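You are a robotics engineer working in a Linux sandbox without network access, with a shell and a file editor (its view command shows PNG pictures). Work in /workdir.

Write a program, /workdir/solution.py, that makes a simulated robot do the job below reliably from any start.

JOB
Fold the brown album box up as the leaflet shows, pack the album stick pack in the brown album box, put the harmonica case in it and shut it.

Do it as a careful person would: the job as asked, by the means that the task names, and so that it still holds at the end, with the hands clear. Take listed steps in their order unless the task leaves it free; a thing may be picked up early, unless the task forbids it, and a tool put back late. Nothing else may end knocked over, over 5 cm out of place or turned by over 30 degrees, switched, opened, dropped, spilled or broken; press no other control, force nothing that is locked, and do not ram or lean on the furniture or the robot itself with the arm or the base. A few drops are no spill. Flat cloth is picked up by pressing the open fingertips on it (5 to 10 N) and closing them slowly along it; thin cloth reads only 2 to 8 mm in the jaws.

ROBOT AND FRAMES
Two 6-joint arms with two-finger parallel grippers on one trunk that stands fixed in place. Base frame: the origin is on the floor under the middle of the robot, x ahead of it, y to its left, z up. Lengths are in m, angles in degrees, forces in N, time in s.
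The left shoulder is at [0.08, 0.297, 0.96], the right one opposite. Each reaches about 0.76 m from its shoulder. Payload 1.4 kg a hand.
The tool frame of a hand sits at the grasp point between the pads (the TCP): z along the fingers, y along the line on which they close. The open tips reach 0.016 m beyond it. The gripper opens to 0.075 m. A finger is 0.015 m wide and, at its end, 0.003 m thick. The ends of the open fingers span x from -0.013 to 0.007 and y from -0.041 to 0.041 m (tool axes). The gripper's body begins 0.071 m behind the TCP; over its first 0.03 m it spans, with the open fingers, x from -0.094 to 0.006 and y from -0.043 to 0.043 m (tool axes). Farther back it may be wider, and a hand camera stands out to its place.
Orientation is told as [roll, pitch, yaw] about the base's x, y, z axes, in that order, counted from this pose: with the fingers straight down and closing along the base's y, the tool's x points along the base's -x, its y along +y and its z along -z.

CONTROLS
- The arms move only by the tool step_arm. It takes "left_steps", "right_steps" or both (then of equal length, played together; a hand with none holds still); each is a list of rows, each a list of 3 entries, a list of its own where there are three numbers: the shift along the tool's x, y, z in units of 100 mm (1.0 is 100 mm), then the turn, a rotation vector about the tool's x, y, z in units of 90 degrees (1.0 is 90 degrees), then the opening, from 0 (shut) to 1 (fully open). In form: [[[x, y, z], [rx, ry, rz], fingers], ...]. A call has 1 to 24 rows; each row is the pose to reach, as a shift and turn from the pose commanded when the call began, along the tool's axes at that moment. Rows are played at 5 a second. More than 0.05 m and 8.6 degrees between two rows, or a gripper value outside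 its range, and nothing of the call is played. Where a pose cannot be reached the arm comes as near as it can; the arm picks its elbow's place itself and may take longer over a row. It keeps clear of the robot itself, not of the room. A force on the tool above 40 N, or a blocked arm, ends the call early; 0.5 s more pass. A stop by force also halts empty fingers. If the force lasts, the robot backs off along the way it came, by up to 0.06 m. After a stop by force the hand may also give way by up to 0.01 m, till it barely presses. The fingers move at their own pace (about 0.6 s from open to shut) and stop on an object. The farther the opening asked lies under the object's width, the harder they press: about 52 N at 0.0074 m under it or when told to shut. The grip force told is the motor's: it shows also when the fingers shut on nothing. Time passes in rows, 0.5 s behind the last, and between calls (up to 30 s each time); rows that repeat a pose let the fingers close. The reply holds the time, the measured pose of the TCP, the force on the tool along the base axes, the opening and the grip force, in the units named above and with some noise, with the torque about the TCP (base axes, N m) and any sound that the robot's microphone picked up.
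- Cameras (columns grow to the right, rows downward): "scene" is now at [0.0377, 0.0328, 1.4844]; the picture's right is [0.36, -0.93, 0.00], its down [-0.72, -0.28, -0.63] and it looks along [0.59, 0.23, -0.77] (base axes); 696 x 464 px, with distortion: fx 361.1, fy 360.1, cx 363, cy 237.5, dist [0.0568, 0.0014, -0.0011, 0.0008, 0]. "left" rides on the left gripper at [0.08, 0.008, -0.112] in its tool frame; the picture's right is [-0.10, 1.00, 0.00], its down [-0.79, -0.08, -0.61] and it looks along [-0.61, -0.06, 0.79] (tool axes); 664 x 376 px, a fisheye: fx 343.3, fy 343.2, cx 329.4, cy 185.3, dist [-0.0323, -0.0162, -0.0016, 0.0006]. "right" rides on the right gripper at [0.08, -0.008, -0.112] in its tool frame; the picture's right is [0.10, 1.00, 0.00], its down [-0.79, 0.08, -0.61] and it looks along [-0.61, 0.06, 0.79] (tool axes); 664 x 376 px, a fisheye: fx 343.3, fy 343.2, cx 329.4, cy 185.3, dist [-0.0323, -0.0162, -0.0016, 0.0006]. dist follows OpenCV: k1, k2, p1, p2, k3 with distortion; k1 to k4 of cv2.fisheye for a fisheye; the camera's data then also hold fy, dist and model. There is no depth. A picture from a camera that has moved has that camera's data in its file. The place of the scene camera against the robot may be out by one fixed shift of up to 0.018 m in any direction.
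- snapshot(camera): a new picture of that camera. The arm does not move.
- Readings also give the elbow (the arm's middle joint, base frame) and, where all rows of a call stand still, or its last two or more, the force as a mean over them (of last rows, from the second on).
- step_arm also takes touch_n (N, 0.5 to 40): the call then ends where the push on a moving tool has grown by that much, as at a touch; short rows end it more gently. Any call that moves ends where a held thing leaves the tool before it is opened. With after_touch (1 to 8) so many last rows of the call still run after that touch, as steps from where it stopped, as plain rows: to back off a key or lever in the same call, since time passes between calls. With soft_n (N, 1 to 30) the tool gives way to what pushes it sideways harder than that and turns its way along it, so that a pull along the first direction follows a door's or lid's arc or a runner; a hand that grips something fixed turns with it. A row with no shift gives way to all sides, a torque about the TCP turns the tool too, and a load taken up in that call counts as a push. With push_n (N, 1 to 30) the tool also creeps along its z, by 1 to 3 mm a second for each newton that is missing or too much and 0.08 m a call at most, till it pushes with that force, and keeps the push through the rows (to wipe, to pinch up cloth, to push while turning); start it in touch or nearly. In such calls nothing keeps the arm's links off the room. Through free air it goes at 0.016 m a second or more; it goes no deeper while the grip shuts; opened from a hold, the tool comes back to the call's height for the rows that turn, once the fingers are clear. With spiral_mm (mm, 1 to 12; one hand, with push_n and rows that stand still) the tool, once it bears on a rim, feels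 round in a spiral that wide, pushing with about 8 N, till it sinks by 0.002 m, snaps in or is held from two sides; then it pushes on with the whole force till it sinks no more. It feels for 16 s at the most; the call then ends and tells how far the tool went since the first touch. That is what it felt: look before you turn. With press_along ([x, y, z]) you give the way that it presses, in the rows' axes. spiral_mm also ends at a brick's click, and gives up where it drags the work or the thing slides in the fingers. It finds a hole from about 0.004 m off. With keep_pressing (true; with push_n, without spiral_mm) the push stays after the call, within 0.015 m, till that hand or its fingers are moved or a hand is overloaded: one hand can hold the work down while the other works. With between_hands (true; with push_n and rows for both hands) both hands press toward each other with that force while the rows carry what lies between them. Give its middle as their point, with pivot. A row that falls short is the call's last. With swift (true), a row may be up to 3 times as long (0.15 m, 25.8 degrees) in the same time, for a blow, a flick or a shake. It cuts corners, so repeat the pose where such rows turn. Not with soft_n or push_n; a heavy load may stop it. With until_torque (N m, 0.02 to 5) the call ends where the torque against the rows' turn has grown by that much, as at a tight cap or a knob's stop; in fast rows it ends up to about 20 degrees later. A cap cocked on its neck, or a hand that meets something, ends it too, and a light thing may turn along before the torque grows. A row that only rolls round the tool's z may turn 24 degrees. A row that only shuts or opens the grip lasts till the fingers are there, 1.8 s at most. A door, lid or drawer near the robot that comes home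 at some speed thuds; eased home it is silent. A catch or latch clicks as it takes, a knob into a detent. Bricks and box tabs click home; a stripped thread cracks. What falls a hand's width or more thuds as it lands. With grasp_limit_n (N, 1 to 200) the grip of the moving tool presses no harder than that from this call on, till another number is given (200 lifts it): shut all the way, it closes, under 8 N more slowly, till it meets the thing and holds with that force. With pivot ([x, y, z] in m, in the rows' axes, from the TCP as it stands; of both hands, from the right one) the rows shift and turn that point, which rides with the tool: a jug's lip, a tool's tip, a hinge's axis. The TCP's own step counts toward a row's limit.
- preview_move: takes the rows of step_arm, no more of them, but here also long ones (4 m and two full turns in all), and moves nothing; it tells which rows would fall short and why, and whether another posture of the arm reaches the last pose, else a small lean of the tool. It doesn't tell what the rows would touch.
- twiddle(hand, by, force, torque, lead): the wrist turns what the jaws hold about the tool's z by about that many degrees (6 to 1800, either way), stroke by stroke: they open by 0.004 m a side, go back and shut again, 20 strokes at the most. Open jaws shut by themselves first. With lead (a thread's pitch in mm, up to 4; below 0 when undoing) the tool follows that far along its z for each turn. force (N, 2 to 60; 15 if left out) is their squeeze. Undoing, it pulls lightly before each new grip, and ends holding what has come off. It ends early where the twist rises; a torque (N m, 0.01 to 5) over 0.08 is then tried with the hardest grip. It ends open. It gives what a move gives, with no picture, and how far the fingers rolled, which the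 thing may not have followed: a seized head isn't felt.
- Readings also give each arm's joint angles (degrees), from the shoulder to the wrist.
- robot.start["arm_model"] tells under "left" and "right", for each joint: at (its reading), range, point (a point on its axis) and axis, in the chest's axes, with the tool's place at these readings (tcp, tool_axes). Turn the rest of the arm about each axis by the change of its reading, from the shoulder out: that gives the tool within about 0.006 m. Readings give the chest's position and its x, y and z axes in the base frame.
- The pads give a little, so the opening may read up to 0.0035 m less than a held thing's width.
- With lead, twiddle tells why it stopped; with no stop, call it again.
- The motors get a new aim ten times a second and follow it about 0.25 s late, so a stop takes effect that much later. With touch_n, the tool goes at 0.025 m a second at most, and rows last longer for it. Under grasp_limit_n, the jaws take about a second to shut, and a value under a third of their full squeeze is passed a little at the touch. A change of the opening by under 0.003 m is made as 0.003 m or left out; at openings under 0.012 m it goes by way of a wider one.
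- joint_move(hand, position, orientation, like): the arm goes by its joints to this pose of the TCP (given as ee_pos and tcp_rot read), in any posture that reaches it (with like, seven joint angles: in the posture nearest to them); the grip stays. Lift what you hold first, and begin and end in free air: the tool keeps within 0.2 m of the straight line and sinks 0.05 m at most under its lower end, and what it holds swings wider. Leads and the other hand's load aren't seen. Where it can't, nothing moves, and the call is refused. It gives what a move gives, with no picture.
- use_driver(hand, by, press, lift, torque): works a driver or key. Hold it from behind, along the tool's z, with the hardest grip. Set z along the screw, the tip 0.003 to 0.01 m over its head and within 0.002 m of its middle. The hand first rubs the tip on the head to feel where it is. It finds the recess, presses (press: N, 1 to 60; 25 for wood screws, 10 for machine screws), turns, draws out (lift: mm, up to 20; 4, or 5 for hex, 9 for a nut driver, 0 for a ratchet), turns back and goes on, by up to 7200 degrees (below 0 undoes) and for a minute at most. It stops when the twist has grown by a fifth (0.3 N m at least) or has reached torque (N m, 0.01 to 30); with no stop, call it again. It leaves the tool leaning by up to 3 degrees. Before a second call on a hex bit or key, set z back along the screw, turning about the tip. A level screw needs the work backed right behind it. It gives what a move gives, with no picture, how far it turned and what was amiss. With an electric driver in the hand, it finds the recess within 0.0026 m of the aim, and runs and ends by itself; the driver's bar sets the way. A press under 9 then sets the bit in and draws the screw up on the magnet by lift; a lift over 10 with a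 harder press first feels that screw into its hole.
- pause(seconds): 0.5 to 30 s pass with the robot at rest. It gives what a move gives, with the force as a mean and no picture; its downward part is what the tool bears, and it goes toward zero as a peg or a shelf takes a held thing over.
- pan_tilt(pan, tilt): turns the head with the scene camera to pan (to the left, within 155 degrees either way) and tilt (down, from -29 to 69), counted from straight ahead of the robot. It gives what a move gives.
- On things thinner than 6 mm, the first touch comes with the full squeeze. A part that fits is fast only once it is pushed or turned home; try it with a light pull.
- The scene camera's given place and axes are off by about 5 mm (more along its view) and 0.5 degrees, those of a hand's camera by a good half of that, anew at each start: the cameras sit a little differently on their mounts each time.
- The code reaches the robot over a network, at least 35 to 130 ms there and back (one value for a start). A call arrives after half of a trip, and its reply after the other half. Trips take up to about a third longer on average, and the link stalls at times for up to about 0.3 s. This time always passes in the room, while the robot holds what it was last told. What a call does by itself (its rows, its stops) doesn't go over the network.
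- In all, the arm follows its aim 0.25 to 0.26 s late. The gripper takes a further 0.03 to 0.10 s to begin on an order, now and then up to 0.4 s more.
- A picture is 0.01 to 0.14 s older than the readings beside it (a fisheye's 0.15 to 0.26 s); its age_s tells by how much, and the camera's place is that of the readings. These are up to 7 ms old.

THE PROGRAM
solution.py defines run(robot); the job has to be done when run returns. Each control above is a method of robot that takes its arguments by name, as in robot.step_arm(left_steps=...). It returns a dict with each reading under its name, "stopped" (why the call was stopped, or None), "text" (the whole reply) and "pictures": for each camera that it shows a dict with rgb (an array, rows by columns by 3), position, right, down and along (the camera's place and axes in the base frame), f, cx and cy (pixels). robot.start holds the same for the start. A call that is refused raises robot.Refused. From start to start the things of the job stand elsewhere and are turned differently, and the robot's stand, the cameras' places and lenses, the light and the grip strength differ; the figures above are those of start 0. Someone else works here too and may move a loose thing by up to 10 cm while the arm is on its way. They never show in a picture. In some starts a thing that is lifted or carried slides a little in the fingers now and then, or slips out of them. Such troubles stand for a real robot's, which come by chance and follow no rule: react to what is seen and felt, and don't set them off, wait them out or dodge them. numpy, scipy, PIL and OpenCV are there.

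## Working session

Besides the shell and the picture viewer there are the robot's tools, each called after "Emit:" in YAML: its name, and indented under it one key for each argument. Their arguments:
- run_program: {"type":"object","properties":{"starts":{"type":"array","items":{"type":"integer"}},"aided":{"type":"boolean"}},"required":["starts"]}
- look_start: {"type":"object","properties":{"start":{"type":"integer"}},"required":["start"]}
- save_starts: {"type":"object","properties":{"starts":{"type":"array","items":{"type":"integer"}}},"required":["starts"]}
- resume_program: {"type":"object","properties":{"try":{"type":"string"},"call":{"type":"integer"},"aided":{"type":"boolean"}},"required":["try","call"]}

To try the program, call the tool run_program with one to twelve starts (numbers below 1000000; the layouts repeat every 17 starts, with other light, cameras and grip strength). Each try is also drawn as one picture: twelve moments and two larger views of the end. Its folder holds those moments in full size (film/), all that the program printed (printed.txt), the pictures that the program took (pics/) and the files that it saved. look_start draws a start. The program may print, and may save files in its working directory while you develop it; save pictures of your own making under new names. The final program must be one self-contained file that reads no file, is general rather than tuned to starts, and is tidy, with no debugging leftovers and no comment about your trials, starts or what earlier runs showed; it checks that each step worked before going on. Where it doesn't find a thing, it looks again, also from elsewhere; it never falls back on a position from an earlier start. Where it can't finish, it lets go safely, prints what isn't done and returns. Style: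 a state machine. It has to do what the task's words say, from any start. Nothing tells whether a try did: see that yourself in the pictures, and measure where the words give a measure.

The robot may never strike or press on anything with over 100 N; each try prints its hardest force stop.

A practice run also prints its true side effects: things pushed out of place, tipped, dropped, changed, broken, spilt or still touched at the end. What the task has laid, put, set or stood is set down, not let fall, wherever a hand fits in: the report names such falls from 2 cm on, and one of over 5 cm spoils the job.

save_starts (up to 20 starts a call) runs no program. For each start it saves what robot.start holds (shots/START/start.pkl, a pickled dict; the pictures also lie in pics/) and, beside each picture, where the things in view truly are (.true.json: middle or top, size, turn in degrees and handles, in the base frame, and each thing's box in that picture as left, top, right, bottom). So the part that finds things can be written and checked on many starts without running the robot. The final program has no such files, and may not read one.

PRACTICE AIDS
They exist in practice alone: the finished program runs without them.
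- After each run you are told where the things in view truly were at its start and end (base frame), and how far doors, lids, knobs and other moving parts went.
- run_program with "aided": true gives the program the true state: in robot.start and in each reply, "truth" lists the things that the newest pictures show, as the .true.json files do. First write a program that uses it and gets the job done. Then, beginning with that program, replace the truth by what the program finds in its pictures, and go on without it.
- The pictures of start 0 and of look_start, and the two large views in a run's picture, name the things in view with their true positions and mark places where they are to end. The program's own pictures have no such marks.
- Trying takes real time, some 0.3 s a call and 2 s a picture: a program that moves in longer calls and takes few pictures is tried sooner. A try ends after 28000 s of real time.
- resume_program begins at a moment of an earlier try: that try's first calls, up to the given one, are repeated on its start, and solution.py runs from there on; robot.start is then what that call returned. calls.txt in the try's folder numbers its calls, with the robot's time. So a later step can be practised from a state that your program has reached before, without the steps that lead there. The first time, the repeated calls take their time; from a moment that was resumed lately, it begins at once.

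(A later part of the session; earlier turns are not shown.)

```bash
cd /workdir/runs; for d in $(ls -d * | tail -2); do echo $d; cat $d/log.txt; ls -l --time-style=full-iso $d | grep -e log.txt -e solution; ls $d/pics/*.png | xargs -n1 basename | xargs; done
```

```text
007_start15
11 above tip [32.5  2.5 79.4] cmd [30. -0. 10.] F [0.8 0.2 0.6]  box [0.42, 0.071, 0.741] 44.0 t0
11 above tip [-91.   92.4 328.2] cmd [-175.   -0.   15.] F [-0.2  0.6 -0.4]  box [0.42, 0.071, 0.741] 44.0 t0
13 hold tip [31.5  3.  68.5] cmd [30. -0.  0.] F [ 0.1 -0.1  0.5]  box [0.42, 0.071, 0.741] 44.0 t0
14 hold tip [31.9  1.8 63.3] cmd [30. -0. -6.] F [-0.5 -0.1  0.2]  box [0.42, 0.071, 0.741] 44.0 t0
15 hold tip [31.3  2.2 57.3] cmd [ 30.  -0. -12.] F [-1.1  2.2  0.2]  box [0.42, 0.071, 0.741] 44.0 t0
16 hold tip [31.6  1.7 51.4] cmd [ 30.  -0. -18.] F [ 0.9 -0.1  0.1]  box [0.42, 0.071, 0.741] 44.0 t0
17 down tip [-90.6  92.7 330.1] cmd [-175.   -0.    6.] F [-0.4  0.1  0. ]  box [0.42, 0.071, 0.741] 44.0 t0
18 down tip [-88.4  93.1 331.4] cmd [-175.   -0.    0.] F [-1.6 -1.1 -0.6]  box [0.42, 0.071, 0.741] 44.0 t0
19 down tip [-84.1  94.3 326.3] cmd [-175.   -0.   -6.] F [-1.7 -1.3 -0.7]  box [0.42, 0.071, 0.741] 44.0 t0
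20 in tip [-76.8  92.  336.5] cmd [-155.    0.   -5.] F [-2.3 -0.3 -1.2]  box [0.42, 0.071, 0.741] 44.0 t0
21 in tip [-75.5  92.3 337.4] cmd [-145.    0.   -5.] F [-1.7 -0.  -1.6]  box [0.42, 0.071, 0.741] 44.0 t0
22 in tip [-75.6  92.2 337.5] cmd [-135.   -0.   -5.] F [-1.4 -0.4 -2. ]  box [0.42, 0.071, 0.741] 44.0 t0
23 in tip [-75.5  92.2 337.6] cmd [-128.   -0.   -5.] F [-0.8 -0.7 -1.5]  box [0.42, 0.071, 0.741] 44.0 t0
25 up tip [-78.6  91.1 335.4] cmd [-128.   -0.    4.] F [-0.4  0.5 -1.3]  box [0.42, 0.071, 0.741] 44.0 t0
26 up tip [-85.   89.  342.9] cmd [-128.   -0.   12.] F [ 1.1 -0.3 -0.7]  box [0.42, 0.071, 0.741] 44.0 t0
27 up tip [-90.3  87.  343.5] cmd [-125.    0.   20.] F [ 0.2  0.1 -1.1]  box [0.42, 0.071, 0.741] 44.0 t0
28 up tip [-93.4  83.7 354.2] cmd [-118.    0.   28.] F [-0.5 -0.1 -0.7]  box [0.42, 0.071, 0.741] 44.0 t0
31 fold -105 tip [-90.3  77.9 375.3] cmd [-105.   -0.   32.] F [-0.6  0.6 -1.7]  box [0.42, 0.071, 0.741] 44.0 t0
32    back tip [-107.1   89.5  343.9] cmd [-140.   -0.   28.] F [ 1.3 -0.3  1.5]  box [0.42, 0.071, 0.741] 44.0 t0
33 fold -90 tip [-80.8  72.9 386.8] cmd [-90.  -0.  32.] F [-2.3 -0.8 -2. ]  box [0.42, 0.071, 0.741] 44.0 t0
34    back tip [-106.4   89.1  342.8] cmd [-140.   -0.   28.] F [1.2 0.9 1.5]  box [0.42, 0.071, 0.741] 44.0 t0
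35 fold -75 tip [-72.3  67.9 398.1] cmd [-75.  -0.  32.] F [-2.2 -0.4 -2. ]  box [0.42, 0.071, 0.741] 44.0 t0
36    back tip [-107.1   89.8  342.3] cmd [-140.   -0.   28.] F [2.  0.5 1.4]  box [0.42, 0.071, 0.741] 44.0 t0
37 fold -60 tip [-65.6  63.9 409. ] cmd [-60.  -0.  32.] F [-1.  -0.9 -1.6]  box [0.42, 0.071, 0.741] 44.0 t0
38    back tip [-108.8   89.2  344.4] cmd [-140.   -0.   28.] F [1.5 0.9 0.9]  box [0.42, 0.071, 0.741] 44.0 t0
40 wait tip [-108.9   89.3  344.1] cmd [-140.   -0.   28.] F [ 1.4 -0.1  1.3]  box [0.42, 0.071, 0.741] 44.0 t0
41 wait tip [-109.    89.3  344. ] cmd [-140.   -0.   28.] F [ 1.7 -0.1  1. ]  box [0.42, 0.071, 0.741] 44.0 t0
-rw-r--r-- 1 agent agent    2916 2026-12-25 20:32:17.614306928 +0000 log.txt
-rw-r--r-- 1 agent agent    7869 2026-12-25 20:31:43.897304272 +0000 solution.py
000_left.png 000_right.png 000_scene.png 004_scene.png 007_scene.png 013_scene.png 027_right.png 032_right.png 033_scene.png 044_scene.png
007_start2
11 above tip [32.3 -2.  76.1] cmd [30. -0. 10.] F [0.1 0.1 0.4]  box [0.349, 0.063, 0.741] 42.0 t0
11 above tip [-173.5    1.1   91.2] cmd [-175.    0.   15.] F [0.6 0.7 0. ]  box [0.349, 0.063, 0.741] 42.0 t0
13 hold tip [31.6 -1.2 64.1] cmd [30. -0.  0.] F [-0.7  1.8  0.7]  box [0.349, 0.063, 0.741] 42.0 t0
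14 hold tip [31.7 -1.8 59.9] cmd [30. -0. -6.] F [-0.5 -0.8  1. ]  box [0.349, 0.063, 0.741] 42.0 t0
15 hold tip [31.6 -2.2 54.7] cmd [ 30.  -0. -12.] F [ 0.1 -0.9  0.9]  box [0.349, 0.063, 0.741] 42.0 t0
16 hold tip [31.9 -2.3 48.8] cmd [ 30.  -0. -18.] F [-0.6  0.4  1. ]  box [0.349, 0.063, 0.741] 42.0 t0
17 down tip [-173.9    0.6   81.2] cmd [-175.    0.    6.] F [0.3 0.  1.6]  box [0.349, 0.063, 0.741] 42.0 t0
18 down tip [-173.     1.3   76.6] cmd [-175.    0.    0.] F [-0.4  0.4  1.5]  box [0.349, 0.063, 0.741] 42.0 t0
19 down tip [-173.3    1.    70.8] cmd [-175.    0.   -6.] F [ 0.3 -1.   0.1]  box [0.349, 0.063, 0.741] 42.0 t0
20 in tip [-155.6    0.7   68.3] cmd [-155.   -0.   -5.] F [-2.3  0.3 -0.4]  box [0.349, 0.063, 0.741] 42.0 t0
21 in tip [-145.5    1.1   67.8] cmd [-145.    0.   -5.] F [-2.6 -1.1 -0.4]  box [0.349, 0.063, 0.741] 42.0 t0
22 in tip [-135.     1.3   68.4] cmd [-135.    0.   -5.] F [-1.4 -0.9  0.8]  box [0.349, 0.063, 0.741] 42.0 t0
23 in tip [-128.3    1.2   68.7] cmd [-128.   -0.   -5.] F [-2.8 -0.6  0.4]  box [0.349, 0.063, 0.741] 42.0 t0
25 up tip [-131.4    0.1   72.2] cmd [-128.   -0.    4.] F [-1.1 -0.5 -0.9]  box [0.349, 0.063, 0.741] 42.0 t0
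26 up tip [-131.4   -0.4   76.7] cmd [-128.   -0.   12.] F [-0.5  0.2 -1.7]  box [0.349, 0.063, 0.741] 42.0 t0
27 up tip [-128.5   -0.2   85.1] cmd [-125.   -0.   20.] F [ 0.1  0.2 -1. ]  box [0.349, 0.063, 0.741] 42.0 t0
28 up tip [-120.1    0.5   95.4] cmd [-118.   -0.   28.] F [ 0.2 -0.2 -0.2]  box [0.349, 0.063, 0.741] 42.0 t0
31 fold -105 tip [-105.2    0.7  106.3] cmd [-105.    0.   32.] F [-2.  -0.5 -0.2]  box [0.349, 0.063, 0.741] 42.0 t0
32    back tip [-140.1   -1.8   98.3] cmd [-140.    0.   28.] F [ 1.7  1.4 -0.5]  box [0.349, 0.063, 0.741] 42.0 t0
33 fold -90 tip [-94.8   1.7 105.1] cmd [-90.   0.  32.] F [-2.1  0.5 -0.2]  box [0.349, 0.063, 0.741] 42.0 t0
34    back tip [-145.1   -2.7   96.5] cmd [-140.    0.   28.] F [2.4 1.5 0.4]  box [0.349, 0.063, 0.741] 42.0 t0
35 fold -75 tip [-95.3   1.1 104.4] cmd [-75.   0.  32.] F [-2.5 -1.1 -0.7]  box [0.349, 0.063, 0.741] 42.0 t0
36    back tip [-160.1   -1.9   97.2] cmd [-140.    0.   28.] F [ 3.4  0.7 -1.2]  box [0.349, 0.063, 0.741] 42.0 t0
37 fold -60 tip [-93.9   1.3 103.7] cmd [-60.  -0.  32.] F [-2.3  0.2 -0.3]  box [0.349, 0.063, 0.741] 42.0 t0
38    back tip [-173.8   -2.3   96.4] cmd [-140.    0.   28.] F [ 2.4 -0.4  0.2]  box [0.349, 0.063, 0.741] 42.0 t0
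40 wait tip [-174.2   -2.4   96.3] cmd [-140.    0.   28.] F [ 1.8  0.2 -0.3]  box [0.349, 0.063, 0.741] 42.0 t0
41 wait tip [-174.3   -2.3   96.2] cmd [-140.    0.   28.] F [2.1 1.1 0. ]  box [0.349, 0.063, 0.741] 42.0 t0
-rw-r--r-- 1 agent agent    2979 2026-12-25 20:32:13.797251218 +0000 log.txt
-rw-r--r-- 1 agent agent    7869 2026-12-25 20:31:41.158703863 +0000 solution.py
000_left.png 000_right.png 000_scene.png 004_scene.png 007_scene.png 012_scene.png 025_right.png 031_right.png 032_scene.png 042_scene.png
```

```bash
cd /workdir/dev; python3 - <<'E'
import json
for s in (15,2):
  for l in open(f'../runs/007_start{s}/rec.jsonl'):
    d=json.loads(l)
    if d['n']<12: print(d['n'],d['stopped'],d['left_joint angles'],d['right_joint angles'],d['right_ee_pos'],[k for k in d if not k.startswith(('left_','right_'))])
E
cat ../runs/007_start15/calls.txt | head -12; python3 mont.py 007_start2 2 1 004_scene 007_scene 012_scene ../007_start15/pics/013_scene
```

```text
4 None [41.6, 12.7, 0.0, 83.0, 83.6, 90.7, 41.7] [58.9, -31.0, 0.0, 104.2, 0.0, 76.1, 49.4] [0.1671, 0.0172, 1.3532] ['stopped', 'time', 'chest position', 'chest axes', 'head pan, tilt', 'truth', 'cmd', 'n', 'tag']
7 None [41.6, 12.7, 0.0, 83.0, 83.6, 90.7, 41.7] [78.6, -31.9, 0.0, 104.3, 0.6, 94.1, -45.8] [0.1677, 0.0168, 1.3558] ['stopped', 'time', 'chest position', 'chest axes', 'head pan, tilt', 'truth', 'cmd', 'n', 'tag']
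11 None [29.2, 45.0, 0.0, 74.5, 55.5, 88.8, -16.3] [65.3, -5.3, 0.0, 106.0, 26.3, 95.5, -59.6] [0.2855, 0.0613, 1.0767] ['stopped', 'time', 'right hand out of reach, approached as far as the arm can', "left joints allow a turn about the tool's z of", "right joints allow a turn about the tool's z of", 'chest position', 'chest axes', 'head pan, tilt', 'stops so far', 'truth', 'cmd', 'n', 'tag']
11 None [29.2, 45.0, 0.0, 74.5, 55.5, 88.8, -16.3] [65.3, -5.3, 0.0, 106.0, 26.3, 95.5, -59.6] [0.2855, 0.0613, 1.0767] ['stopped', 'time', 'right hand out of reach, approached as far as the arm can', "left joints allow a turn about the tool's z of", "right joints allow a turn about the tool's z of", 'chest position', 'chest axes', 'head pan, tilt', 'stops so far', 'truth', 'cmd', 'n', 'tag']
4 None [33.8, 20.1, 0.0, 86.7, 72.5, 89.4, 33.4] [59.3, -32.0, 0.0, 103.9, -0.8, 76.5, 48.8] [0.1619, 0.0109, 1.3635] ['stopped', 'time', 'chest position', 'chest axes', 'head pan, tilt', 'truth', 'cmd', 'n', 'tag']
7 None [33.8, 20.1, 0.0, 86.7, 72.5, 89.4, 33.4] [78.6, -32.0, 0.0, 104.5, 0.3, 94.1, -45.9] [0.1682, 0.0169, 1.3554] ['stopped', 'time', 'chest position', 'chest axes', 'head pan, tilt', 'truth', 'cmd', 'n', 'tag']
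11 None [35.5, 33.8, 0.0, 94.4, 46.2, 89.3, -11.8] [64.7, 15.0, 0.0, 119.2, 45.3, 90.2, -67.1] [0.2212, -0.0546, 0.8472] ['stopped', 'time', 'right hand out of reach, approached as far as the arm can', "left joints allow a turn about the tool's z of", "right joints allow a turn about the tool's z of", 'chest position', 'chest axes', 'head pan, tilt', 'truth', 'cmd', 'n', 'tag']
11 None [35.5, 33.8, 0.0, 94.4, 46.2, 89.3, -11.8] [64.7, 15.0, 0.0, 119.2, 45.3, 90.2, -67.1] [0.2212, -0.0546, 0.8472] ['stopped', 'time', 'right hand out of reach, approached as far as the arm can', "left joints allow a turn about the tool's z of", "right joints allow a turn about the tool's z of", 'chest position', 'chest axes', 'head pan, tilt', 'truth', 'cmd', 'n', 'tag']
1 1.3 s pan_tilt
2 3.2 s joint_move
3 4.3 s pause
4 4.5 s snapshot
5 5.9 s joint_move
6 7.1 s pause
7 7.2 s snapshot
8 8.5 s pan_tilt
9 9.8 s joint_move
10 11.1 s joint_move
11 12.4 s step_arm
12 12.6 s snapshot
```

View /tmp/m.png

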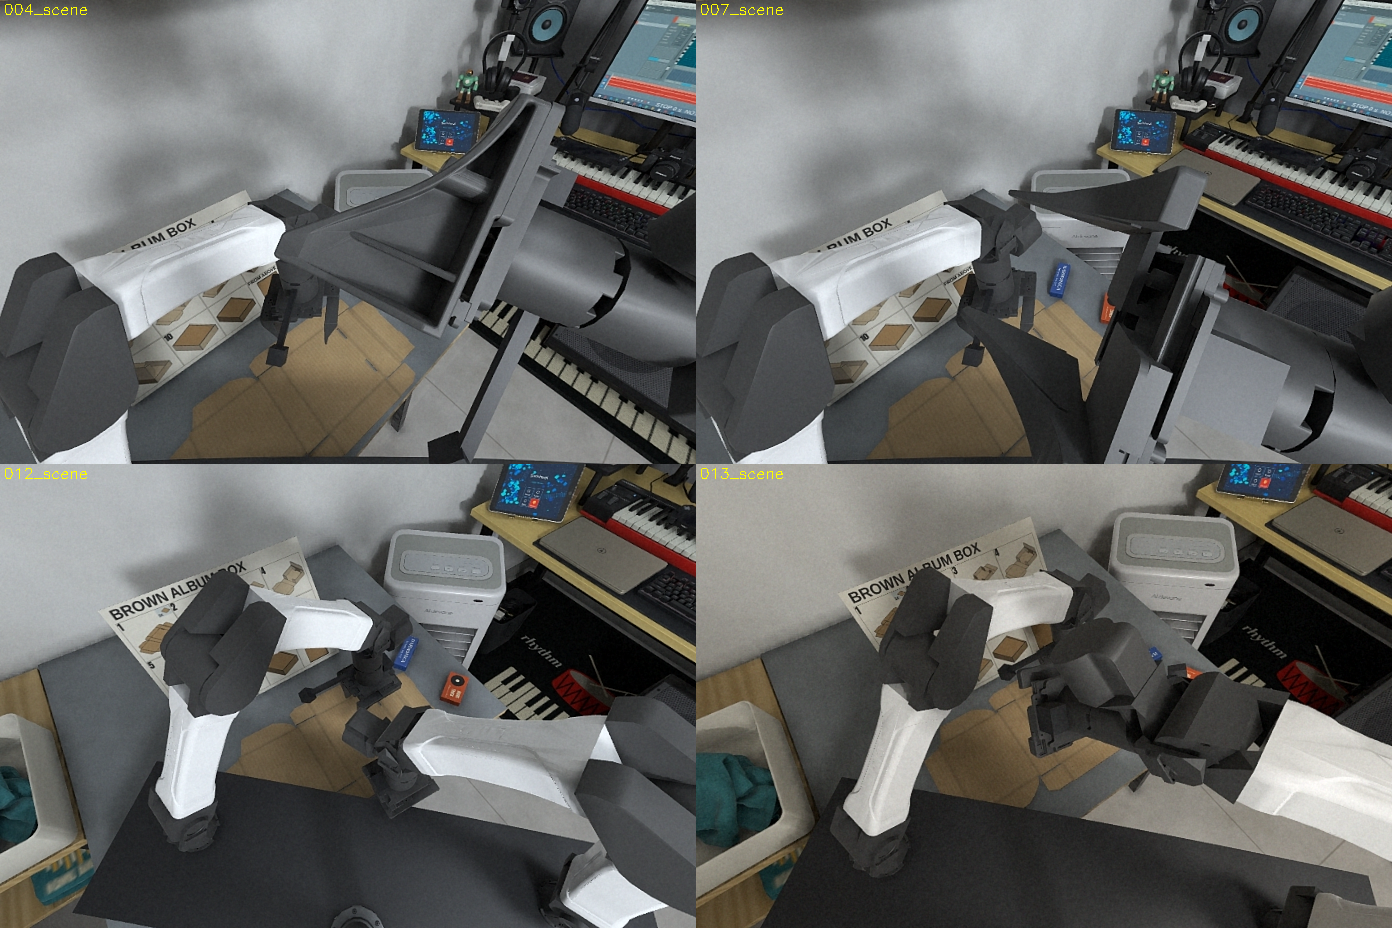

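```bash
cd /workdir/dev; rm -f /tmp/m.png; cat > t.py <<'E'
from tools import *
recs={json.loads(l)['n']:json.loads(l) for l in open('../runs/007_start2/rec.jsonl')}
out=[]
for n,mode in ((4,'y'),(7,'x')):
    c=loadpic('../runs/007_start2/pics/%03d_scene.png'%n); d=recs[n]
    p=np.array(d['right_ee_pos']); R=rpy2R(d['right_tcp_rot'])
    cc=R.T@(np.array(c['position'])-p); print(cc)
    res=0.00025
    xs=np.arange(-0.11,0.04,res) if mode=='y' else np.arange(-0.075,0.075,res); zs=np.arange(-0.12,0.04,res)
    Z,X=np.meshgrid(zs,xs)
    Pp=(np.stack([X,0*X+0.04*np.sign(cc[1]),Z],-1) if mode=='y' else np.stack([0*X-0.005,X,Z],-1))@R.T+p
    uv=project(c,Pp).astype(np.float32)
    im=cv2.remap(c['rgb'][:,:,::-1],uv[...,0],uv[...,1],cv2.INTER_CUBIC)
    im=(255*(im/255.)**0.6).astype(np.uint8)
    for x in np.arange(-0.12,0.11,0.01):
        for z in np.arange(-0.24,0.04,0.01): cv2.circle(im,(int((z-zs[0])/res),int((x-xs[0])/res)),3 if abs(x)+abs(z)<1e-6 else 1,(0,0,255),-1)
    out.append(im)
cv2.imwrite('/tmp/m.png',np.hstack([o[:600] for o in out]))
c=loadpic('../runs/007_start2/pics/012_scene.png')
print(onplane(c,[(160,763-464),(695,855-464),(75,912-464)],0.893))
d=pickle.load(open('/workdir/shots/12/start.pkl','rb')); c=d['pictures']['scene']
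print(onplane(c,[(215,262),(157,370),(600,398),(365,430)],0.893))
E
python3 t.py
```

```text
[-0.026  0.17   0.001]
[-0.18  -0.025 -0.005]
[[ 0.168  0.412  0.893]
 [ 0.18  -0.476  0.893]
 [-0.056  0.417  0.893]]
[[ 0.141  0.429  0.893]
 [-0.082  0.4    0.893]
 [ 0.142 -0.384  0.893]
 [-0.047 -0.004  0.893]]
```

View /tmp/m.png

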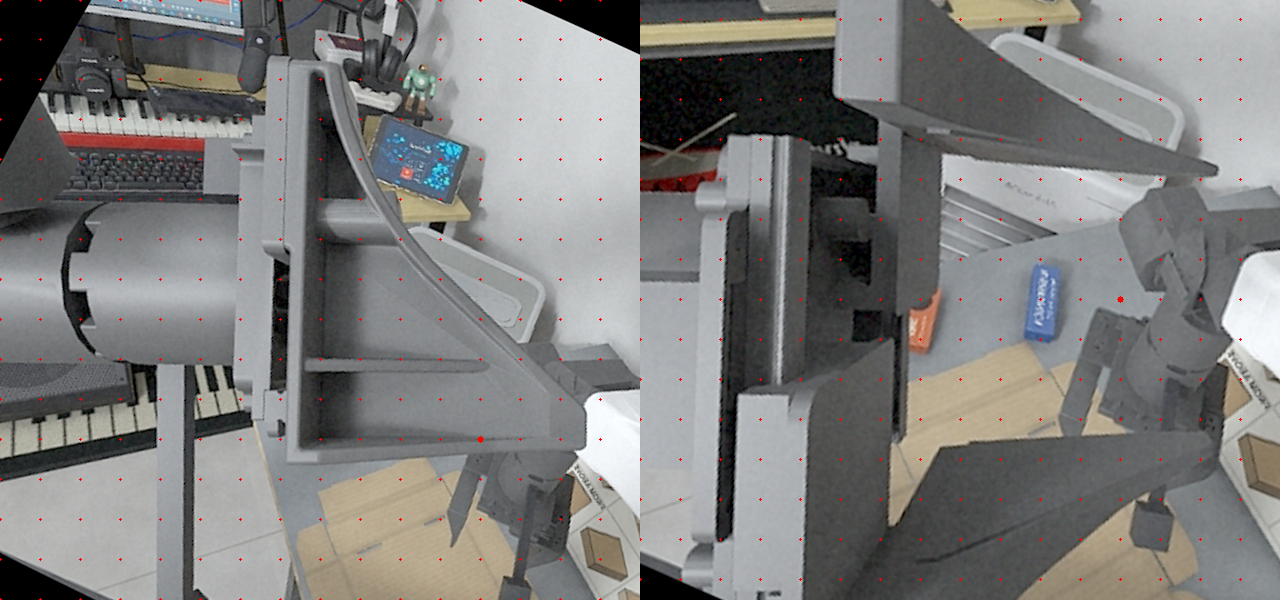

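```bash
cd /workdir/dev && python3 - <<'E'
s=open('base1.py').read()
s=s.replace("""            if r['stopped']:
                P('STOP',r['stopped'])
""","""            s.rec('go')
            short=[l for l in r['text'].split('\\n') if 'out of reach' in l]
            if r['stopped'] or short:
                P('STOP',r['stopped'],short)
""").replace("""s.cmd[h]=(p,R)
    def dense""","""s.cmd[h]=(p,R)
        if s.r['stopped']: P('JM STOP',s.r['stopped'])
    def dense""")
open('base1.py','w').write(s)
E
cat > e1.py <<'E'
def run(robot):
    g=Rig(robot); T=things(robot.start['truth']); B=Frame(T['box']['centre'],T['box']['yaw'])
    def rep(tag,h='right'):
        p,R=g.cmd[h]
        P(g.n,tag,'tip',B.inv(g.tip(h)).round(1),'cmd',B.inv(p+R@TIP).round(1),'F',(B.R.T@g.r[h+'_contact_force']).round(1),state(g.r['truth']))
    tilt={44:10,43:25,57:40}[int(B.yaw)]
    RL=ori(B.yaw-90,0); RR=ori(B.yaw,tilt,-90)
    off=RR[:,1]*0.039; off=off if off[2]>0 else -off
    C=lambda x,y,z:B(x,y,z)+off
    g.go(left=[(B(60,40,100),RL,0)]); g.go(right=[(C(-185,-10,100),RR,1)])
    g.go(left=[(B(60,40,10),RL,0)],right=[(C(-175,-10,15),)]); rep('above','left'); rep('above')
    g.snap('scene')
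    for z in (0,-8,-16):
        g.go(left=[(B(60,40,z),)]); rep('hold','left')
    P('off',B.R.T@off*1000)
    for z in (4,-6):
        g.go(right=[(C(-175,-10,z),)]); rep('down')
    for x in (-155,-145,-135,-128):
        g.go(right=[(C(x,-10,-5),)],v=0.04); rep('in')
    g.snap('right')
    for x,z in ((-128,4),(-128,12),(-125,20),(-118,26)):
        g.go(right=[(C(x,-10,z),)],v=0.04); rep('up')
    g.snap('right'); g.snap('scene')
    for x in (-105,-90,-75,-60,-45):
        g.go(right=[(C(x,-10,26),)],v=0.06); rep('fold %d'%x)
        g.go(right=[(C(-135,-10,22),)],v=0.1); rep('   back')
    g.snap('scene')
    for i in range(2): g.call('pause',seconds=3); rep('wait')
E
cat base0.py base1.py e1.py > ../solution.py
```

```text
(no output)
```

Emit:
run_program:
  starts: [15,14]
  aided: true

```text
start 15: the program ran to its end; ended at 42 s after 33 calls; force stops 0; side effects: merch box is still touched; picture: runs/008_start15/film.png
truly, at the start (base frame, m): brown album box middle [0.42, 0.071, 0.741], turned 44.0 degrees; album stick pack middle [0.562, -0.223, 0.749], turned 72.0 degrees; brown album box inside top [0.419, 0.072, 0.743], turned 44.0 degrees; harmonica case middle [0.596, -0.094, 0.751], turned 129.0 degrees; brown album box left back ear middle [0.26, 0.062, 0.741], turned to 0.0 degrees (shut 90.0, open 0.0); brown album box left lid wing middle [0.194, 0.144, 0.741], turned to 0.0 degrees (shut 90.0, open 0.0); brown album box back wall middle [0.346, 0.147, 0.741], turned to -0.0 degrees (shut 90.0, open 0.0); brown album box left side middle [0.334, -0.014, 0.741], turned to 0.0 degrees (shut 90.0, open 0.0); brown album box lid middle [0.275, 0.219, 0.741], turned to 0.0 degrees (shut 90.0, open 0.0); brown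 album box lid flap middle [0.208, 0.288, 0.741], turned to 0.0 degrees (shut 90.0, open 0.0); brown album box left front ear middle [0.409, -0.09, 0.741], turned to -0.0 degrees (shut 90.0, open 0.0); brown album box right back ear middle [0.433, 0.231, 0.741], turned to 0.0 degrees (shut 90.0, open 0.0); brown album box right lid wing middle [0.352, 0.299, 0.741], turned to 0.0 degrees (shut 90.0, open 0.0); brown album box front wall middle [0.495, -0.005, 0.741], turned to -0.0 degrees (shut 90.0, open 0.0); brown album box right side middle [0.507, 0.156, 0.741], turned to 0.0 degrees (shut 90.0, open 0.0); brown album box wall top middle [0.514, -0.025, 0.741], turned to -0.0 degrees (shut 90.0, open 0.0)
truly, at the end (base frame, m): brown album box middle [0.42, 0.071, 0.741], turned 44.0 degrees; album stick pack middle [0.562, -0.223, 0.749], turned 72.0 degrees; brown album box inside top [0.419, 0.072, 0.743], turned 44.0 degrees; harmonica case middle [0.596, -0.094, 0.751], turned 129.0 degrees; brown album box left side middle [0.334, -0.014, 0.742], turned to 0.0 degrees (shut 90.0, open 0.0); brown album box right side middle [0.507, 0.156, 0.741], turned to 0.0 degrees (shut 90.0, open 0.0); brown album box back wall middle [0.346, 0.147, 0.741], turned to 0.0 degrees (shut 90.0, open 0.0); brown album box right back ear middle [0.433, 0.231, 0.742], turned to 0.0 degrees (shut 90.0, open 0.0); brown album box left front ear middle [0.409, -0.09, 0.742], turned to -0.0 degrees (shut 90.0, open 0.0); brown album box left back ear middle [0.26, 0.062, 0.742], turned to 0.0 degrees (shut 90.0, open 0.0); brown album box front wall middle [0.495, -0.005, 0.742], turned to -0.0 degrees (shut 90.0, open 0.0); brown album box right front ear middle [0.582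, 0.079, 0.742], turned to -0.0 degrees (shut 90.0, open 0.0); brown album box wall top middle [0.514, -0.025, 0.742], turned to -0.0 degrees (shut 90.0, open 0.0); brown album box lid middle [0.275, 0.219, 0.742], turned to -0.0 degrees (shut 90.0, open 0.0); brown album box right lid wing middle [0.352, 0.299, 0.741], turned to 0.0 degrees (shut 90.0, open 0.0); brown album box inner wall middle [0.533, -0.044, 0.742], turned to -0.0 degrees (shut 90.0, open 0.0)
truly, parts that move: brown album box left back ear turns from 90 (shut) to 0 (open) degrees: 0 at the start, 0 to 0 on the way, 0 at the end; brown album box left lid wing turns from 90 (shut) to 0 (open) degrees: 0 at the start, 0 to 0 on the way, 0 at the end; brown album box back wall turns from 90 (shut) to 0 (open) degrees: -0 at the start, -0 to -0 on the way, 0 at the end; brown album box left side turns from 90 (shut) to 0 (open) degrees: 0 at the start, 0 to 0 on the way, 0 at the end; brown album box lid turns from 90 (shut) to 0 (open) degrees: 0 at the start, 0 to 0 on the way, -0 at the end; brown album box lid flap turns from 90 (shut) to 0 (open) degrees: 0 at the start, 0 to 0 on the way, 0 at the end; brown album box left front ear turns from 90 (shut) to 0 (open) degrees: -0 at the start, -0 to -0 on the way, -0 at the end; brown album box right back ear turns from 90 (shut) to 0 (open) degrees: 0 at the start, 0 to 0 on the way, 0 at the end

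start 14: the program ran to its end; ended at 39 s after 33 calls; force stops 0; side effects: merch box is still touched; picture: runs/008_start14/film.png
truly, at the start (base frame, m): brown album box middle [0.432, 0.086, 0.741], turned 43.0 degrees; album stick pack middle [0.564, -0.139, 0.749], turned -105.0 degrees; brown album box inside top [0.43, 0.088, 0.743], turned 43.0 degrees; harmonica case middle [0.692, -0.058, 0.751], turned 138.0 degrees; brown album box back wall middle [0.359, 0.164, 0.741], turned to -0.0 degrees (shut 90.0, open 0.0); brown album box left back ear middle [0.271, 0.08, 0.741], turned to 0.0 degrees (shut 90.0, open 0.0); brown album box lid middle [0.289, 0.237, 0.741], turned to 0.0 degrees (shut 90.0, open 0.0); brown album box left lid wing middle [0.207, 0.163, 0.741], turned to 0.0 degrees (shut 90.0, open 0.0); brown album box left side middle [0.343, 0.003, 0.741], turned to 0.0 degrees (shut 90.0, open 0.0); brown album box left front ear middle [0.417, -0.075, 0.741], turned to -0.0 degrees (shut 90.0, open 0.0); brown album box right back ear middle [0.447, 0.246, 0.741], turned to 0.0 degrees (shut 90.0, open 0.0); brown album box lid flap middle [0.223, 0.307, 0.741], turned to 0.0 degrees (shut 90.0, open 0.0); brown album box right lid wing middle [0.368, 0.315, 0.741], turned to 0.0 degrees (shut 90.0, open 0.0); brown album box right side middle [0.52, 0.169, 0.741], turned to 0.0 degrees (shut 90.0, open 0.0); brown album box front wall middle [0.505, 0.009, 0.741], turned to -0.0 degrees (shut 90.0, open 0.0); brown album box wall top middle [0.524, -0.011, 0.741], turned to -0.0 degrees (shut 90.0, open 0.0)
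truly, at the end (base frame, m): brown album box middle [0.432, 0.086, 0.741], turned 43.0 degrees; album stick pack middle [0.564, -0.139, 0.749], turned -105.0 degrees; brown album box inside top [0.43, 0.088, 0.743], turned 43.0 degrees; harmonica case middle [0.692, -0.058, 0.751], turned 138.0 degrees; brown album box left side middle [0.343, 0.003, 0.742], turned to 0.0 degrees (shut 90.0, open 0.0); brown album box right side middle [0.52, 0.169, 0.742], turned to 0.0 degrees (shut 90.0, open 0.0); brown album box back wall middle [0.359, 0.164, 0.741], turned to 0.0 degrees (shut 90.0, open 0.0); brown album box right back ear middle [0.447, 0.246, 0.742], turned to 0.0 degrees (shut 90.0, open 0.0); brown album box left front ear middle [0.417, -0.075, 0.742], turned to -0.0 degrees (shut 90.0, open 0.0); brown album box left back ear middle [0.271, 0.08, 0.742], turned to 0.0 degrees (shut 90.0, open 0.0); brown album box front wall middle [0.505, 0.009, 0.742], turned to -0.0 degrees (shut 90.0, open 0.0); brown album box right front ear middle [0.593, 0.091, 0.742], turned to -0.0 degrees (shut 90.0, open 0.0); brown album box wall top middle [0.524, -0.011, 0.742], turned to -0.0 degrees (shut 90.0, open 0.0); brown album box lid middle [0.29, 0.237, 0.742], turned to -0.0 degrees (shut 90.0, open 0.0); brown album box right lid wing middle [0.368, 0.316, 0.741], turned to 0.0 degrees (shut 90.0, open 0.0); brown album box inner wall middle [0.542, -0.031, 0.742], turned to -0.0 degrees (shut 90.0, open 0.0)
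truly, parts that move: brown album box back wall turns from 90 (shut) to 0 (open) degrees: -0 at the start, -0 to -0 on the way, 0 at the end; brown album box left back ear turns from 90 (shut) to 0 (open) degrees: 0 at the start, 0 to 0 on the way, 0 at the end; brown album box lid turns from 90 (shut) to 0 (open) degrees: 0 at the start, 0 to 0 on the way, -0 at the end; brown album box left lid wing turns from 90 (shut) to 0 (open) degrees: 0 at the start, 0 to 0 on the way, 0 at the end; brown album box left side turns from 90 (shut) to 0 (open) degrees: 0 at the start, 0 to 0 on the way, 0 at the end; brown album box left front ear turns from 90 (shut) to 0 (open) degrees: -0 at the start, -0 to -0 on the way, -0 at the end; brown album box right back ear turns from 90 (shut) to 0 (open) degrees: 0 at the start, 0 to 0 on the way, 0 at the end; brown album box lid flap turns from 90 (shut) to 0 (open) degrees: 0 at the start, 0 to 0 on the way, 0 at the end
```

```bash
cd /workdir/runs; for d in $(ls -d * | tail -2); do echo $d; cat $d/log.txt; ls $d/pics/*.png | xargs -n1 basename | xargs; done
```

```text
008_start14
3 above tip [62.1 36.7 17.6] cmd [60. 40. 10.] F [-0.6  0.8  1.3]  box [0.432, 0.086, 0.741] 43.0 t0
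3 above tip [-135.9  -12.5   36.9] cmd [-139.7  -10.    31.5] F [-0.4 -0.2  1.1]  box [0.432, 0.086, 0.741] 43.0 t0
5 hold tip [62.2 37.1  8.1] cmd [60. 40.  0.] F [1.  0.4 1. ]  box [0.432, 0.086, 0.741] 43.0 t0
6 hold tip [62.1 37.   3.2] cmd [60. 40. -8.] F [-0.7  0.6  1.6]  box [0.432, 0.086, 0.741] 43.0 t0
7 hold tip [62.1 37.   2.8] cmd [ 60.  40. -16.] F [-1.   0.7  8.5]  box [0.432, 0.086, 0.741] 43.0 t0
off [35.346   0.     16.4821]
8 down tip [-138.1  -12.3   25.1] cmd [-139.7  -10.    20.5] F [-1.2 -0.4  2.2]  box [0.432, 0.086, 0.741] 43.0 t0
9 down tip [-137.6  -12.4   19. ] cmd [-139.7  -10.    10.5] F [-2.8 -2.2 11.5]  box [0.432, 0.086, 0.741] 43.0 t0
10 in tip [-136.   -12.5   16.5] cmd [-119.7  -10.    11.5] F [-6.8 -1.4 11.7]  box [0.432, 0.086, 0.741] 43.0 t0
11 in tip [-135.6  -12.8   14.7] cmd [-109.7  -10.    11.5] F [-8.9 -1.7 13.6]  box [0.432, 0.086, 0.741] 43.0 t0
12 in tip [-134.9  -12.8   13.6] cmd [-99.7 -10.   11.5] F [-9.9 -3.  14.7]  box [0.432, 0.086, 0.741] 43.0 t0
13 in tip [-134.2  -12.8   12. ] cmd [-92.7 -10.   11.5] F [-10.9  -2.6  17. ]  box [0.432, 0.086, 0.741] 43.0 t0
15 up tip [-134.1  -12.7   12.7] cmd [-92.7 -10.   20.5] F [-9.4 -3.3 11.2]  box [0.432, 0.086, 0.741] 43.0 t0
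16 up tip [-134.1  -12.9   13.3] cmd [-92.7 -10.   28.5] F [-7.2 -1.8  6.1]  box [0.432, 0.086, 0.741] 43.0 t0
17 up tip [-101.5   -9.1   29. ] cmd [-89.7 -10.   36.5] F [0.5 0.2 0.5]  box [0.432, 0.086, 0.741] 43.0 t0
18 up tip [-86.4 -10.2  39.3] cmd [-82.7 -10.   42.5] F [-0.9 -0.1 -0.3]  box [0.432, 0.086, 0.741] 43.0 t0
21 fold -105 tip [-68.8 -10.5  46.4] cmd [-69.7 -10.   42.5] F [-2.4 -0.2  1.3]  box [0.432, 0.086, 0.741] 43.0 t0
22    back tip [-102.    -8.4   32.6] cmd [-99.7 -10.   38.5] F [ 2.3  0.1 -0.7]  box [0.432, 0.086, 0.741] 43.0 t0
23 fold -90 tip [-54.  -10.5  47.1] cmd [-54.7 -10.   42.5] F [-2.2 -0.1  1.2]  box [0.432, 0.086, 0.741] 43.0 t0
24    back tip [-100.2   -8.4   33.8] cmd [-99.7 -10.   38.5] F [ 2.2  0.1 -1.3]  box [0.432, 0.086, 0.741] 43.0 t0
25 fold -75 tip [-39.1 -11.6  47.6] cmd [-39.7 -10.   42.5] F [-1.  -1.5 -0.1]  box [0.432, 0.086, 0.741] 43.0 t0
26    back tip [-101.3   -9.    33.7] cmd [-99.7 -10.   38.5] F [ 2.7 -0.2 -0.7]  box [0.432, 0.086, 0.741] 43.0 t0
27 fold -60 tip [-23.4 -11.9  47.2] cmd [-24.7 -10.   42.5] F [-3.2 -0.  -0.1]  box [0.432, 0.086, 0.741] 43.0 t0
28    back tip [-102.9   -8.1   32.6] cmd [-99.7 -10.   38.5] F [ 2.3  0.2 -1.5]  box [0.432, 0.086, 0.741] 43.0 t0
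29 fold -45 tip [ -9.3 -11.5  47.7] cmd [ -9.7 -10.   42.5] F [-2.3 -0.2  0.4]  box [0.432, 0.086, 0.741] 43.0 t0
30    back tip [-102.9   -7.    32.6] cmd [-99.7 -10.   38.5] F [ 2.6 -0.3 -0.7]  box [0.432, 0.086, 0.741] 43.0 t0
32 wait tip [-103.2   -7.2   32.4] cmd [-99.7 -10.   38.5] F [ 1.6 -0.4 -0.7]  box [0.432, 0.086, 0.741] 43.0 t0
33 wait tip [-103.3   -7.    32.6] cmd [-99.7 -10.   38.5] F [ 2.3 -0.3 -0.7]  box [0.432, 0.086, 0.741] 43.0 t0
000_left.png 000_right.png 000_scene.png 005_scene.png 016_right.png 022_right.png 023_scene.png 036_scene.png
008_start15
3 above tip [60.9 36.3 18.3] cmd [60. 40. 10.] F [ 0.4 -0.1  0.9]  box [0.42, 0.071, 0.741] 44.0 t0
3 above tip [-135.2   -8.7   31.3] cmd [-136.6  -10.    21.8] F [ 0.1 -0.8  2. ]  box [0.42, 0.071, 0.741] 44.0 t0
5 hold tip [60.7 37.3  7.3] cmd [60. 40.  0.] F [-0.4 -0.9  0.2]  box [0.42, 0.071, 0.741] 44.0 t0
6 hold tip [60.9 37.5  3.1] cmd [60. 40. -8.] F [ 0.5 -0.3  4.5]  box [0.42, 0.071, 0.741] 44.0 t0
7 hold tip [60.8 37.6  2.6] cmd [ 60.  40. -16.] F [-0.3  0.7  6.8]  box [0.42, 0.071, 0.741] 44.0 t0
off [38.4075  0.      6.7723]
8 down tip [-135.6   -8.7   18.9] cmd [-136.6  -10.    10.8] F [ 0.9 -0.1  0.8]  box [0.42, 0.071, 0.741] 44.0 t0
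9 down tip [-134.9   -8.4    9.2] cmd [-136.6  -10.     0.8] F [-1.5 -1.   2.9]  box [0.42, 0.071, 0.741] 44.0 t0
10 in tip [-134.    -8.6    6.1] cmd [-116.6  -10.     1.8] F [-5.4 -0.4  4.7]  box [0.42, 0.071, 0.741] 44.0 t0
11 in tip [-133.8   -8.8    4.7] cmd [-106.6  -10.     1.8] F [-5.8 -0.8  6. ]  box [0.42, 0.071, 0.741] 44.0 t0
12 in tip [-126.3   -8.5    4.1] cmd [-96.6 -10.    1.8] F [-5.2 -0.4  3.4]  box [0.42, 0.071, 0.741] 44.0 t0
13 in tip [-119.    -8.5    4.1] cmd [-89.6 -10.    1.8] F [-7.7  0.9  5. ]  box [0.42, 0.071, 0.741] 44.0 t0
15 up tip [-101.2   -9.7    9.2] cmd [-89.6 -10.   10.8] F [ 0.3  0.4 -0.2]  box [0.42, 0.071, 0.741] 44.0 t0
16 up tip [-100.7   -9.1   10. ] cmd [-89.6 -10.   18.8] F [-1.2 -0.4 -1.3]  box [0.42, 0.071, 0.741] 44.0 t0
17 up tip [-90.9 -10.   17.7] cmd [-86.6 -10.   26.8] F [ 0.5 -0.2 -0.9]  box [0.42, 0.071, 0.741] 44.0 t0
18 up tip [-83.3 -10.8  26.2] cmd [-79.6 -10.   32.8] F [ 0.6 -0.8 -0.3]  box [0.42, 0.071, 0.741] 44.0 t0
21 fold -105 tip [-64.1 -11.   38.9] cmd [-66.6 -10.   32.8] F [-3.2  0.  -0.6]  box [0.42, 0.071, 0.741] 44.0 t0
22    back tip [-99.3  -8.2  24.3] cmd [-96.6 -10.   28.8] F [ 3.  -0.2 -0.6]  box [0.42, 0.071, 0.741] 44.0 t0
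23 fold -90 tip [-51.3 -10.6  38.4] cmd [-51.6 -10.   32.8] F [-3.2  0.3  0.4]  box [0.42, 0.071, 0.741] 44.0 t0
24    back tip [-99.   -7.8  26. ] cmd [-96.6 -10.   28.8] F [ 2.1 -1.3 -1.2]  box [0.42, 0.071, 0.741] 44.0 t0
STOP None ['right hand out of reach, approached as far as the arm can: row 6 (row 6: the arm would meet the other arm; short by 0.005 m and 0.0 degrees)']
25 fold -75 tip [-40.4 -10.4  37.8] cmd [-40.4 -10.4  37.8] F [-2.1  0.1  0.4]  box [0.42, 0.071, 0.741] 44.0 t0
26    back tip [-100.5   -7.9   20.5] cmd [-96.6 -10.   28.8] F [ 3.6 -0.1 -1.2]  box [0.42, 0.071, 0.741] 44.0 t0
STOP None ['right hand out of reach, approached as far as the arm can: row 6 (row 6: the arm would meet the other arm; short by 0.006 m and 0.0 degrees)']
27 fold -60 tip [-39.6  -9.8  31.6] cmd [-39.6  -9.8  31.6] F [-1.8 -0.  -0.4]  box [0.42, 0.071, 0.741] 44.0 t0
28    back tip [-99.7  -6.4  20.1] cmd [-96.6 -10.   28.8] F [ 3.2 -0.7 -1.5]  box [0.42, 0.071, 0.741] 44.0 t0
STOP None ['right hand out of reach, approached as far as the arm can: row 6 (row 6: the arm would meet the other arm; short by 0.012 m and 0.0 degrees)']
29 fold -45 tip [-39.9  -9.2  33. ] cmd [-39.9  -9.2  33. ] F [-2.4 -0.5 -0.4]  box [0.42, 0.071, 0.741] 44.0 t0
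30    back tip [-100.2   -6.4   19.2] cmd [-96.6 -10.   28.8] F [ 2.2 -0.7 -0.4]  box [0.42, 0.071, 0.741] 44.0 t0
32 wait tip [-100.6   -6.6   19. ] cmd [-96.6 -10.   28.8] F [ 0.5  0.1 -1. ]  box [0.42, 0.071, 0.741] 44.0 t0
33 wait tip [-100.4   -6.7   18.9] cmd [-96.6 -10.   28.8] F [ 0.9 -0.1  0.2]  box [0.42, 0.071, 0.741] 44.0 t0
000_left.png 000_right.png 000_scene.png 005_scene.png 016_right.png 022_right.png 023_scene.png 036_scene.png
```

```bash
cd /workdir/dev; cat >> tools.py <<'E'
from base0 import *
SG={'left':np.array([-1,1,1,1,-1,-1.]),'right':np.ones(6)}
def qread(d,h):
    q=np.array(d[h+'_joint angles'])[[0,1,3,4,5,6]]
    if h=='left': q=q*SG[h]+np.array([0,0,0,0,180,0])
    return q
def fk(hand,q):
    Rz_=lambda a:Rot.from_euler('z',a,degrees=True).as_matrix(); Ry_=lambda a:Rot.from_euler('y',a,degrees=True).as_matrix(); Rx_=lambda a:Rot.from_euler('x',a,degrees=True).as_matrix()
    O=[];A=[]
    R=Rz_(q[0]); p=BASE[hand].copy(); O.append(p); A.append(R[:,2])
    p=p+R@[0.02,0,0]; R=R@Ry_(q[1]); O.append(p); A.append(R[:,1])
    p=p+R@[0,0,0.264]; R=R@Ry_(q[2]-90); O.append(p); A.append(R[:,1])
    p=p+R@[0.245,0,0.06]; R=R@Ry_(q[3]); O.append(p); A.append(R[:,1])
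    p=p+R@[0.074,0,0]; R=R@Rz_(90-q[4]); O.append(p); A.append(-R[:,2])
    R=R@Rx_(q[5]); O.append(p); A.append(R[:,0])
    p=p+R@[0.1663,0,-0.044]; R=R@np.array([[0,0,1],[0,1,0],[-1,0,0.]])
    return p,R,np.array(O),np.array(A)
def jac(hand,q,pt=None):
    p,R,O,A=fk(hand,q); pt=p if pt is None else pt
    return np.vstack([np.cross(A,pt-O).T,A.T])
def recs(run): return [json.loads(l) for l in open(sorted(glob.glob('/workdir/runs/%s*'%run))[-1]+'/rec.jsonl')]
E
cat > t.py <<'E'
from tools import *
np.set_printoptions(precision=2,suppress=True,linewidth=200,floatmode='fixed',sign=' ')
X=[];Y=[]
for run in ['008_start14']:
  for h in ['right']:
    prev=None
    for d in recs(run):
        qm=ik(h,np.array(d[h+'_ee_pos']),rpy2R(d[h+'_tcp_rot']))[0]; qr=qread(d,h)
        qc=ik(h,np.array(d['cmd'][h][0]),np.array(d['cmd'][h][1]))[0]
        p,R,_,_=fk(h,qr)
        tau=-jac(h,qr).T@np.r_[d[h+'_contact_force'],d[h+'_wrist_torque']]
        if prev is not None: print(d['n'],'dq',qr-prev,'e',qc-qr,'tau',tau, np.abs(p-d[h+'_ee_pos']).max().round(4))
        prev=qr
E
python3 t.py
```

```text
2 dq [ 11.60   0.00  39.10 -63.80  -1.20  58.80] e [ 0.45  0.39  0.54 -0.47  0.15  0.54] tau [ 0.62  0.30  0.41  0.17 -0.20  0.00] 0.0002
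3 dq [  0.10  15.10   4.20 -19.10  -0.20   0.10] e [ 0.48  0.47  0.78 -1.00  0.40  0.55] tau [ 0.01  0.24  0.03 -0.07  0.07  0.02] 0.0006
5 dq [ 0.00  0.00  0.00  0.00  0.00  0.00] e [ 0.48  0.47  0.78 -1.00  0.40  0.55] tau [ 0.03  0.11  0.03 -0.01 -0.02  0.03] 0.0005
6 dq [ 0.00  0.00  0.00  0.00  0.00  0.00] e [ 0.48  0.47  0.78 -1.00  0.40  0.55] tau [ 0.14  0.24 -0.13 -0.13  0.02 -0.00] 0.0004
7 dq [ 0.00  0.00  0.00  0.00  0.00  0.00] e [ 0.48  0.47  0.78 -1.00  0.40  0.55] tau [ 0.34  0.47  0.29  0.09 -0.08 -0.00] 0.0003
8 dq [ 0.00  1.90  0.60 -2.40  0.10  0.00] e [ 0.48  0.69  0.59 -1.13  0.30  0.55] tau [ 0.13  0.54  0.02 -0.09  0.05  0.00] 0.0005
9 dq [ 0.00  1.30  0.10 -1.40 -0.10  0.00] e [ 0.48  1.38  0.76 -1.98  0.40  0.55] tau [ 0.74  3.22  1.21  0.03  0.03  0.01] 0.0004
10 dq [ 0.00  1.50 -3.80  5.50  0.00  0.00] e [ 0.72  2.45 -0.71 -4.79  0.50  0.77] tau [ 0.42  2.60 -0.44 -0.96  0.19  0.15] 0.0003
11 dq [ 0.00  1.10 -2.40  3.30  0.00  0.00] e [ 0.82  2.76 -1.00 -6.81  0.55  0.87] tau [ 0.51  2.77 -1.01 -1.52  0.21  0.20] 0.0003
12 dq [ 0.00  1.10 -2.60  3.40  0.00 -0.10] e [ 0.93  3.08 -1.14 -8.90  0.59  1.06] tau [ 1.00  2.97 -1.22 -1.84  0.05  0.26] 0.0006
13 dq [ 0.00  1.10 -2.00  2.60  0.00 -0.10] e [  0.99   2.99  -1.08 -10.57   0.62   1.22] tau [ 0.87  3.53 -1.25 -2.14  0.17  0.25] 0.0004
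15 dq [ 0.00 -0.20 -0.10  0.20  0.00  0.00] e [ 0.99  1.67 -1.21 -9.03  0.62  1.22] tau [ 1.08  1.86 -1.74 -1.96 -0.13  0.32] 0.0004
16 dq [ 0.00  0.00  0.00  0.10  0.10  0.00] e [ 0.99  0.36 -1.47 -7.55  0.52  1.22] tau [ 0.55  0.53 -1.89 -1.63 -0.07  0.26] 0.0004
17 dq [ 0.80 -0.10 -2.10 -3.90 -0.10  0.60] e [ 0.22 -0.34 -0.52 -1.70  0.63  0.65] tau [-0.11  0.25  0.29  0.12  0.09 -0.02] 0.0004
18 dq [ 0.00  0.00 -2.10 -0.10  0.10  0.20] e [ 0.29 -0.13 -0.67  0.44  0.56  0.51] tau [-0.01 -0.25 -0.41 -0.20 -0.00  0.08] 0.0002
21 dq [ 0.10  1.40 -4.10  1.70  0.00  0.20] e [ 0.30  0.60 -0.32  0.35  0.61  0.41] tau [-0.01  0.26 -0.45 -0.31  0.08  0.12] 0.0001
22 dq [ 0.00 -2.60  7.60 -3.10  0.00  0.00] e [ 0.03 -1.04  0.76 -0.98  0.49  0.16] tau [ 0.03  0.06  0.67  0.39 -0.04 -0.09] 0.0006
23 dq [  0.10   5.00 -12.00   5.10   0.10   0.10] e [ 0.32  0.71 -0.38  0.30  0.56  0.42] tau [ 0.00  0.21 -0.44 -0.34  0.06  0.08] 0.0005
24 dq [-0.10 -5.00 11.80 -5.10 -0.10  0.00] e [ 0.03 -1.04  0.96 -0.98  0.49  0.06] tau [-0.01 -0.19  0.48  0.32 -0.05 -0.07] 0.0004
25 dq [  0.10   7.50 -16.30   7.00   0.00  -0.10] e [ 0.44  0.78 -0.53  0.48  0.71  0.62] tau [ 0.69 -0.14 -0.31 -0.15 -0.21  0.06] 0.0003
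26 dq [-0.10 -7.50 16.30 -6.70  0.00  0.10] e [ 0.03 -1.04  0.96 -1.28  0.49  0.06] tau [ 0.19  0.12  0.83  0.47 -0.10 -0.15] 0.0004
27 dq [  0.20  10.40 -21.50   9.10   0.10   0.00] e [ 0.44  0.54 -0.18  0.28  0.65  0.62] tau [-0.07 -0.52 -1.13 -0.66  0.06  0.15] 0.0003
28 dq [ -0.20 -10.50  21.90  -9.40  -0.10   0.10] e [ 0.03 -0.94  0.56 -0.98  0.49 -0.04] tau [-0.05 -0.23  0.48  0.34 -0.02 -0.07] 0.0005
29 dq [  0.30  13.00 -26.60  11.50   0.10   0.00] e [ 0.44  0.79 -0.59  0.53  0.69  0.61] tau [ 0.07 -0.11 -0.61 -0.39  0.01  0.08] 0.0003
30 dq [ -0.10 -13.00  26.70 -11.60   0.00   0.10] e [-0.17 -0.94  0.46 -0.88  0.39 -0.14] tau [ 0.21  0.15  0.83  0.49 -0.10 -0.11] 0.0002
```

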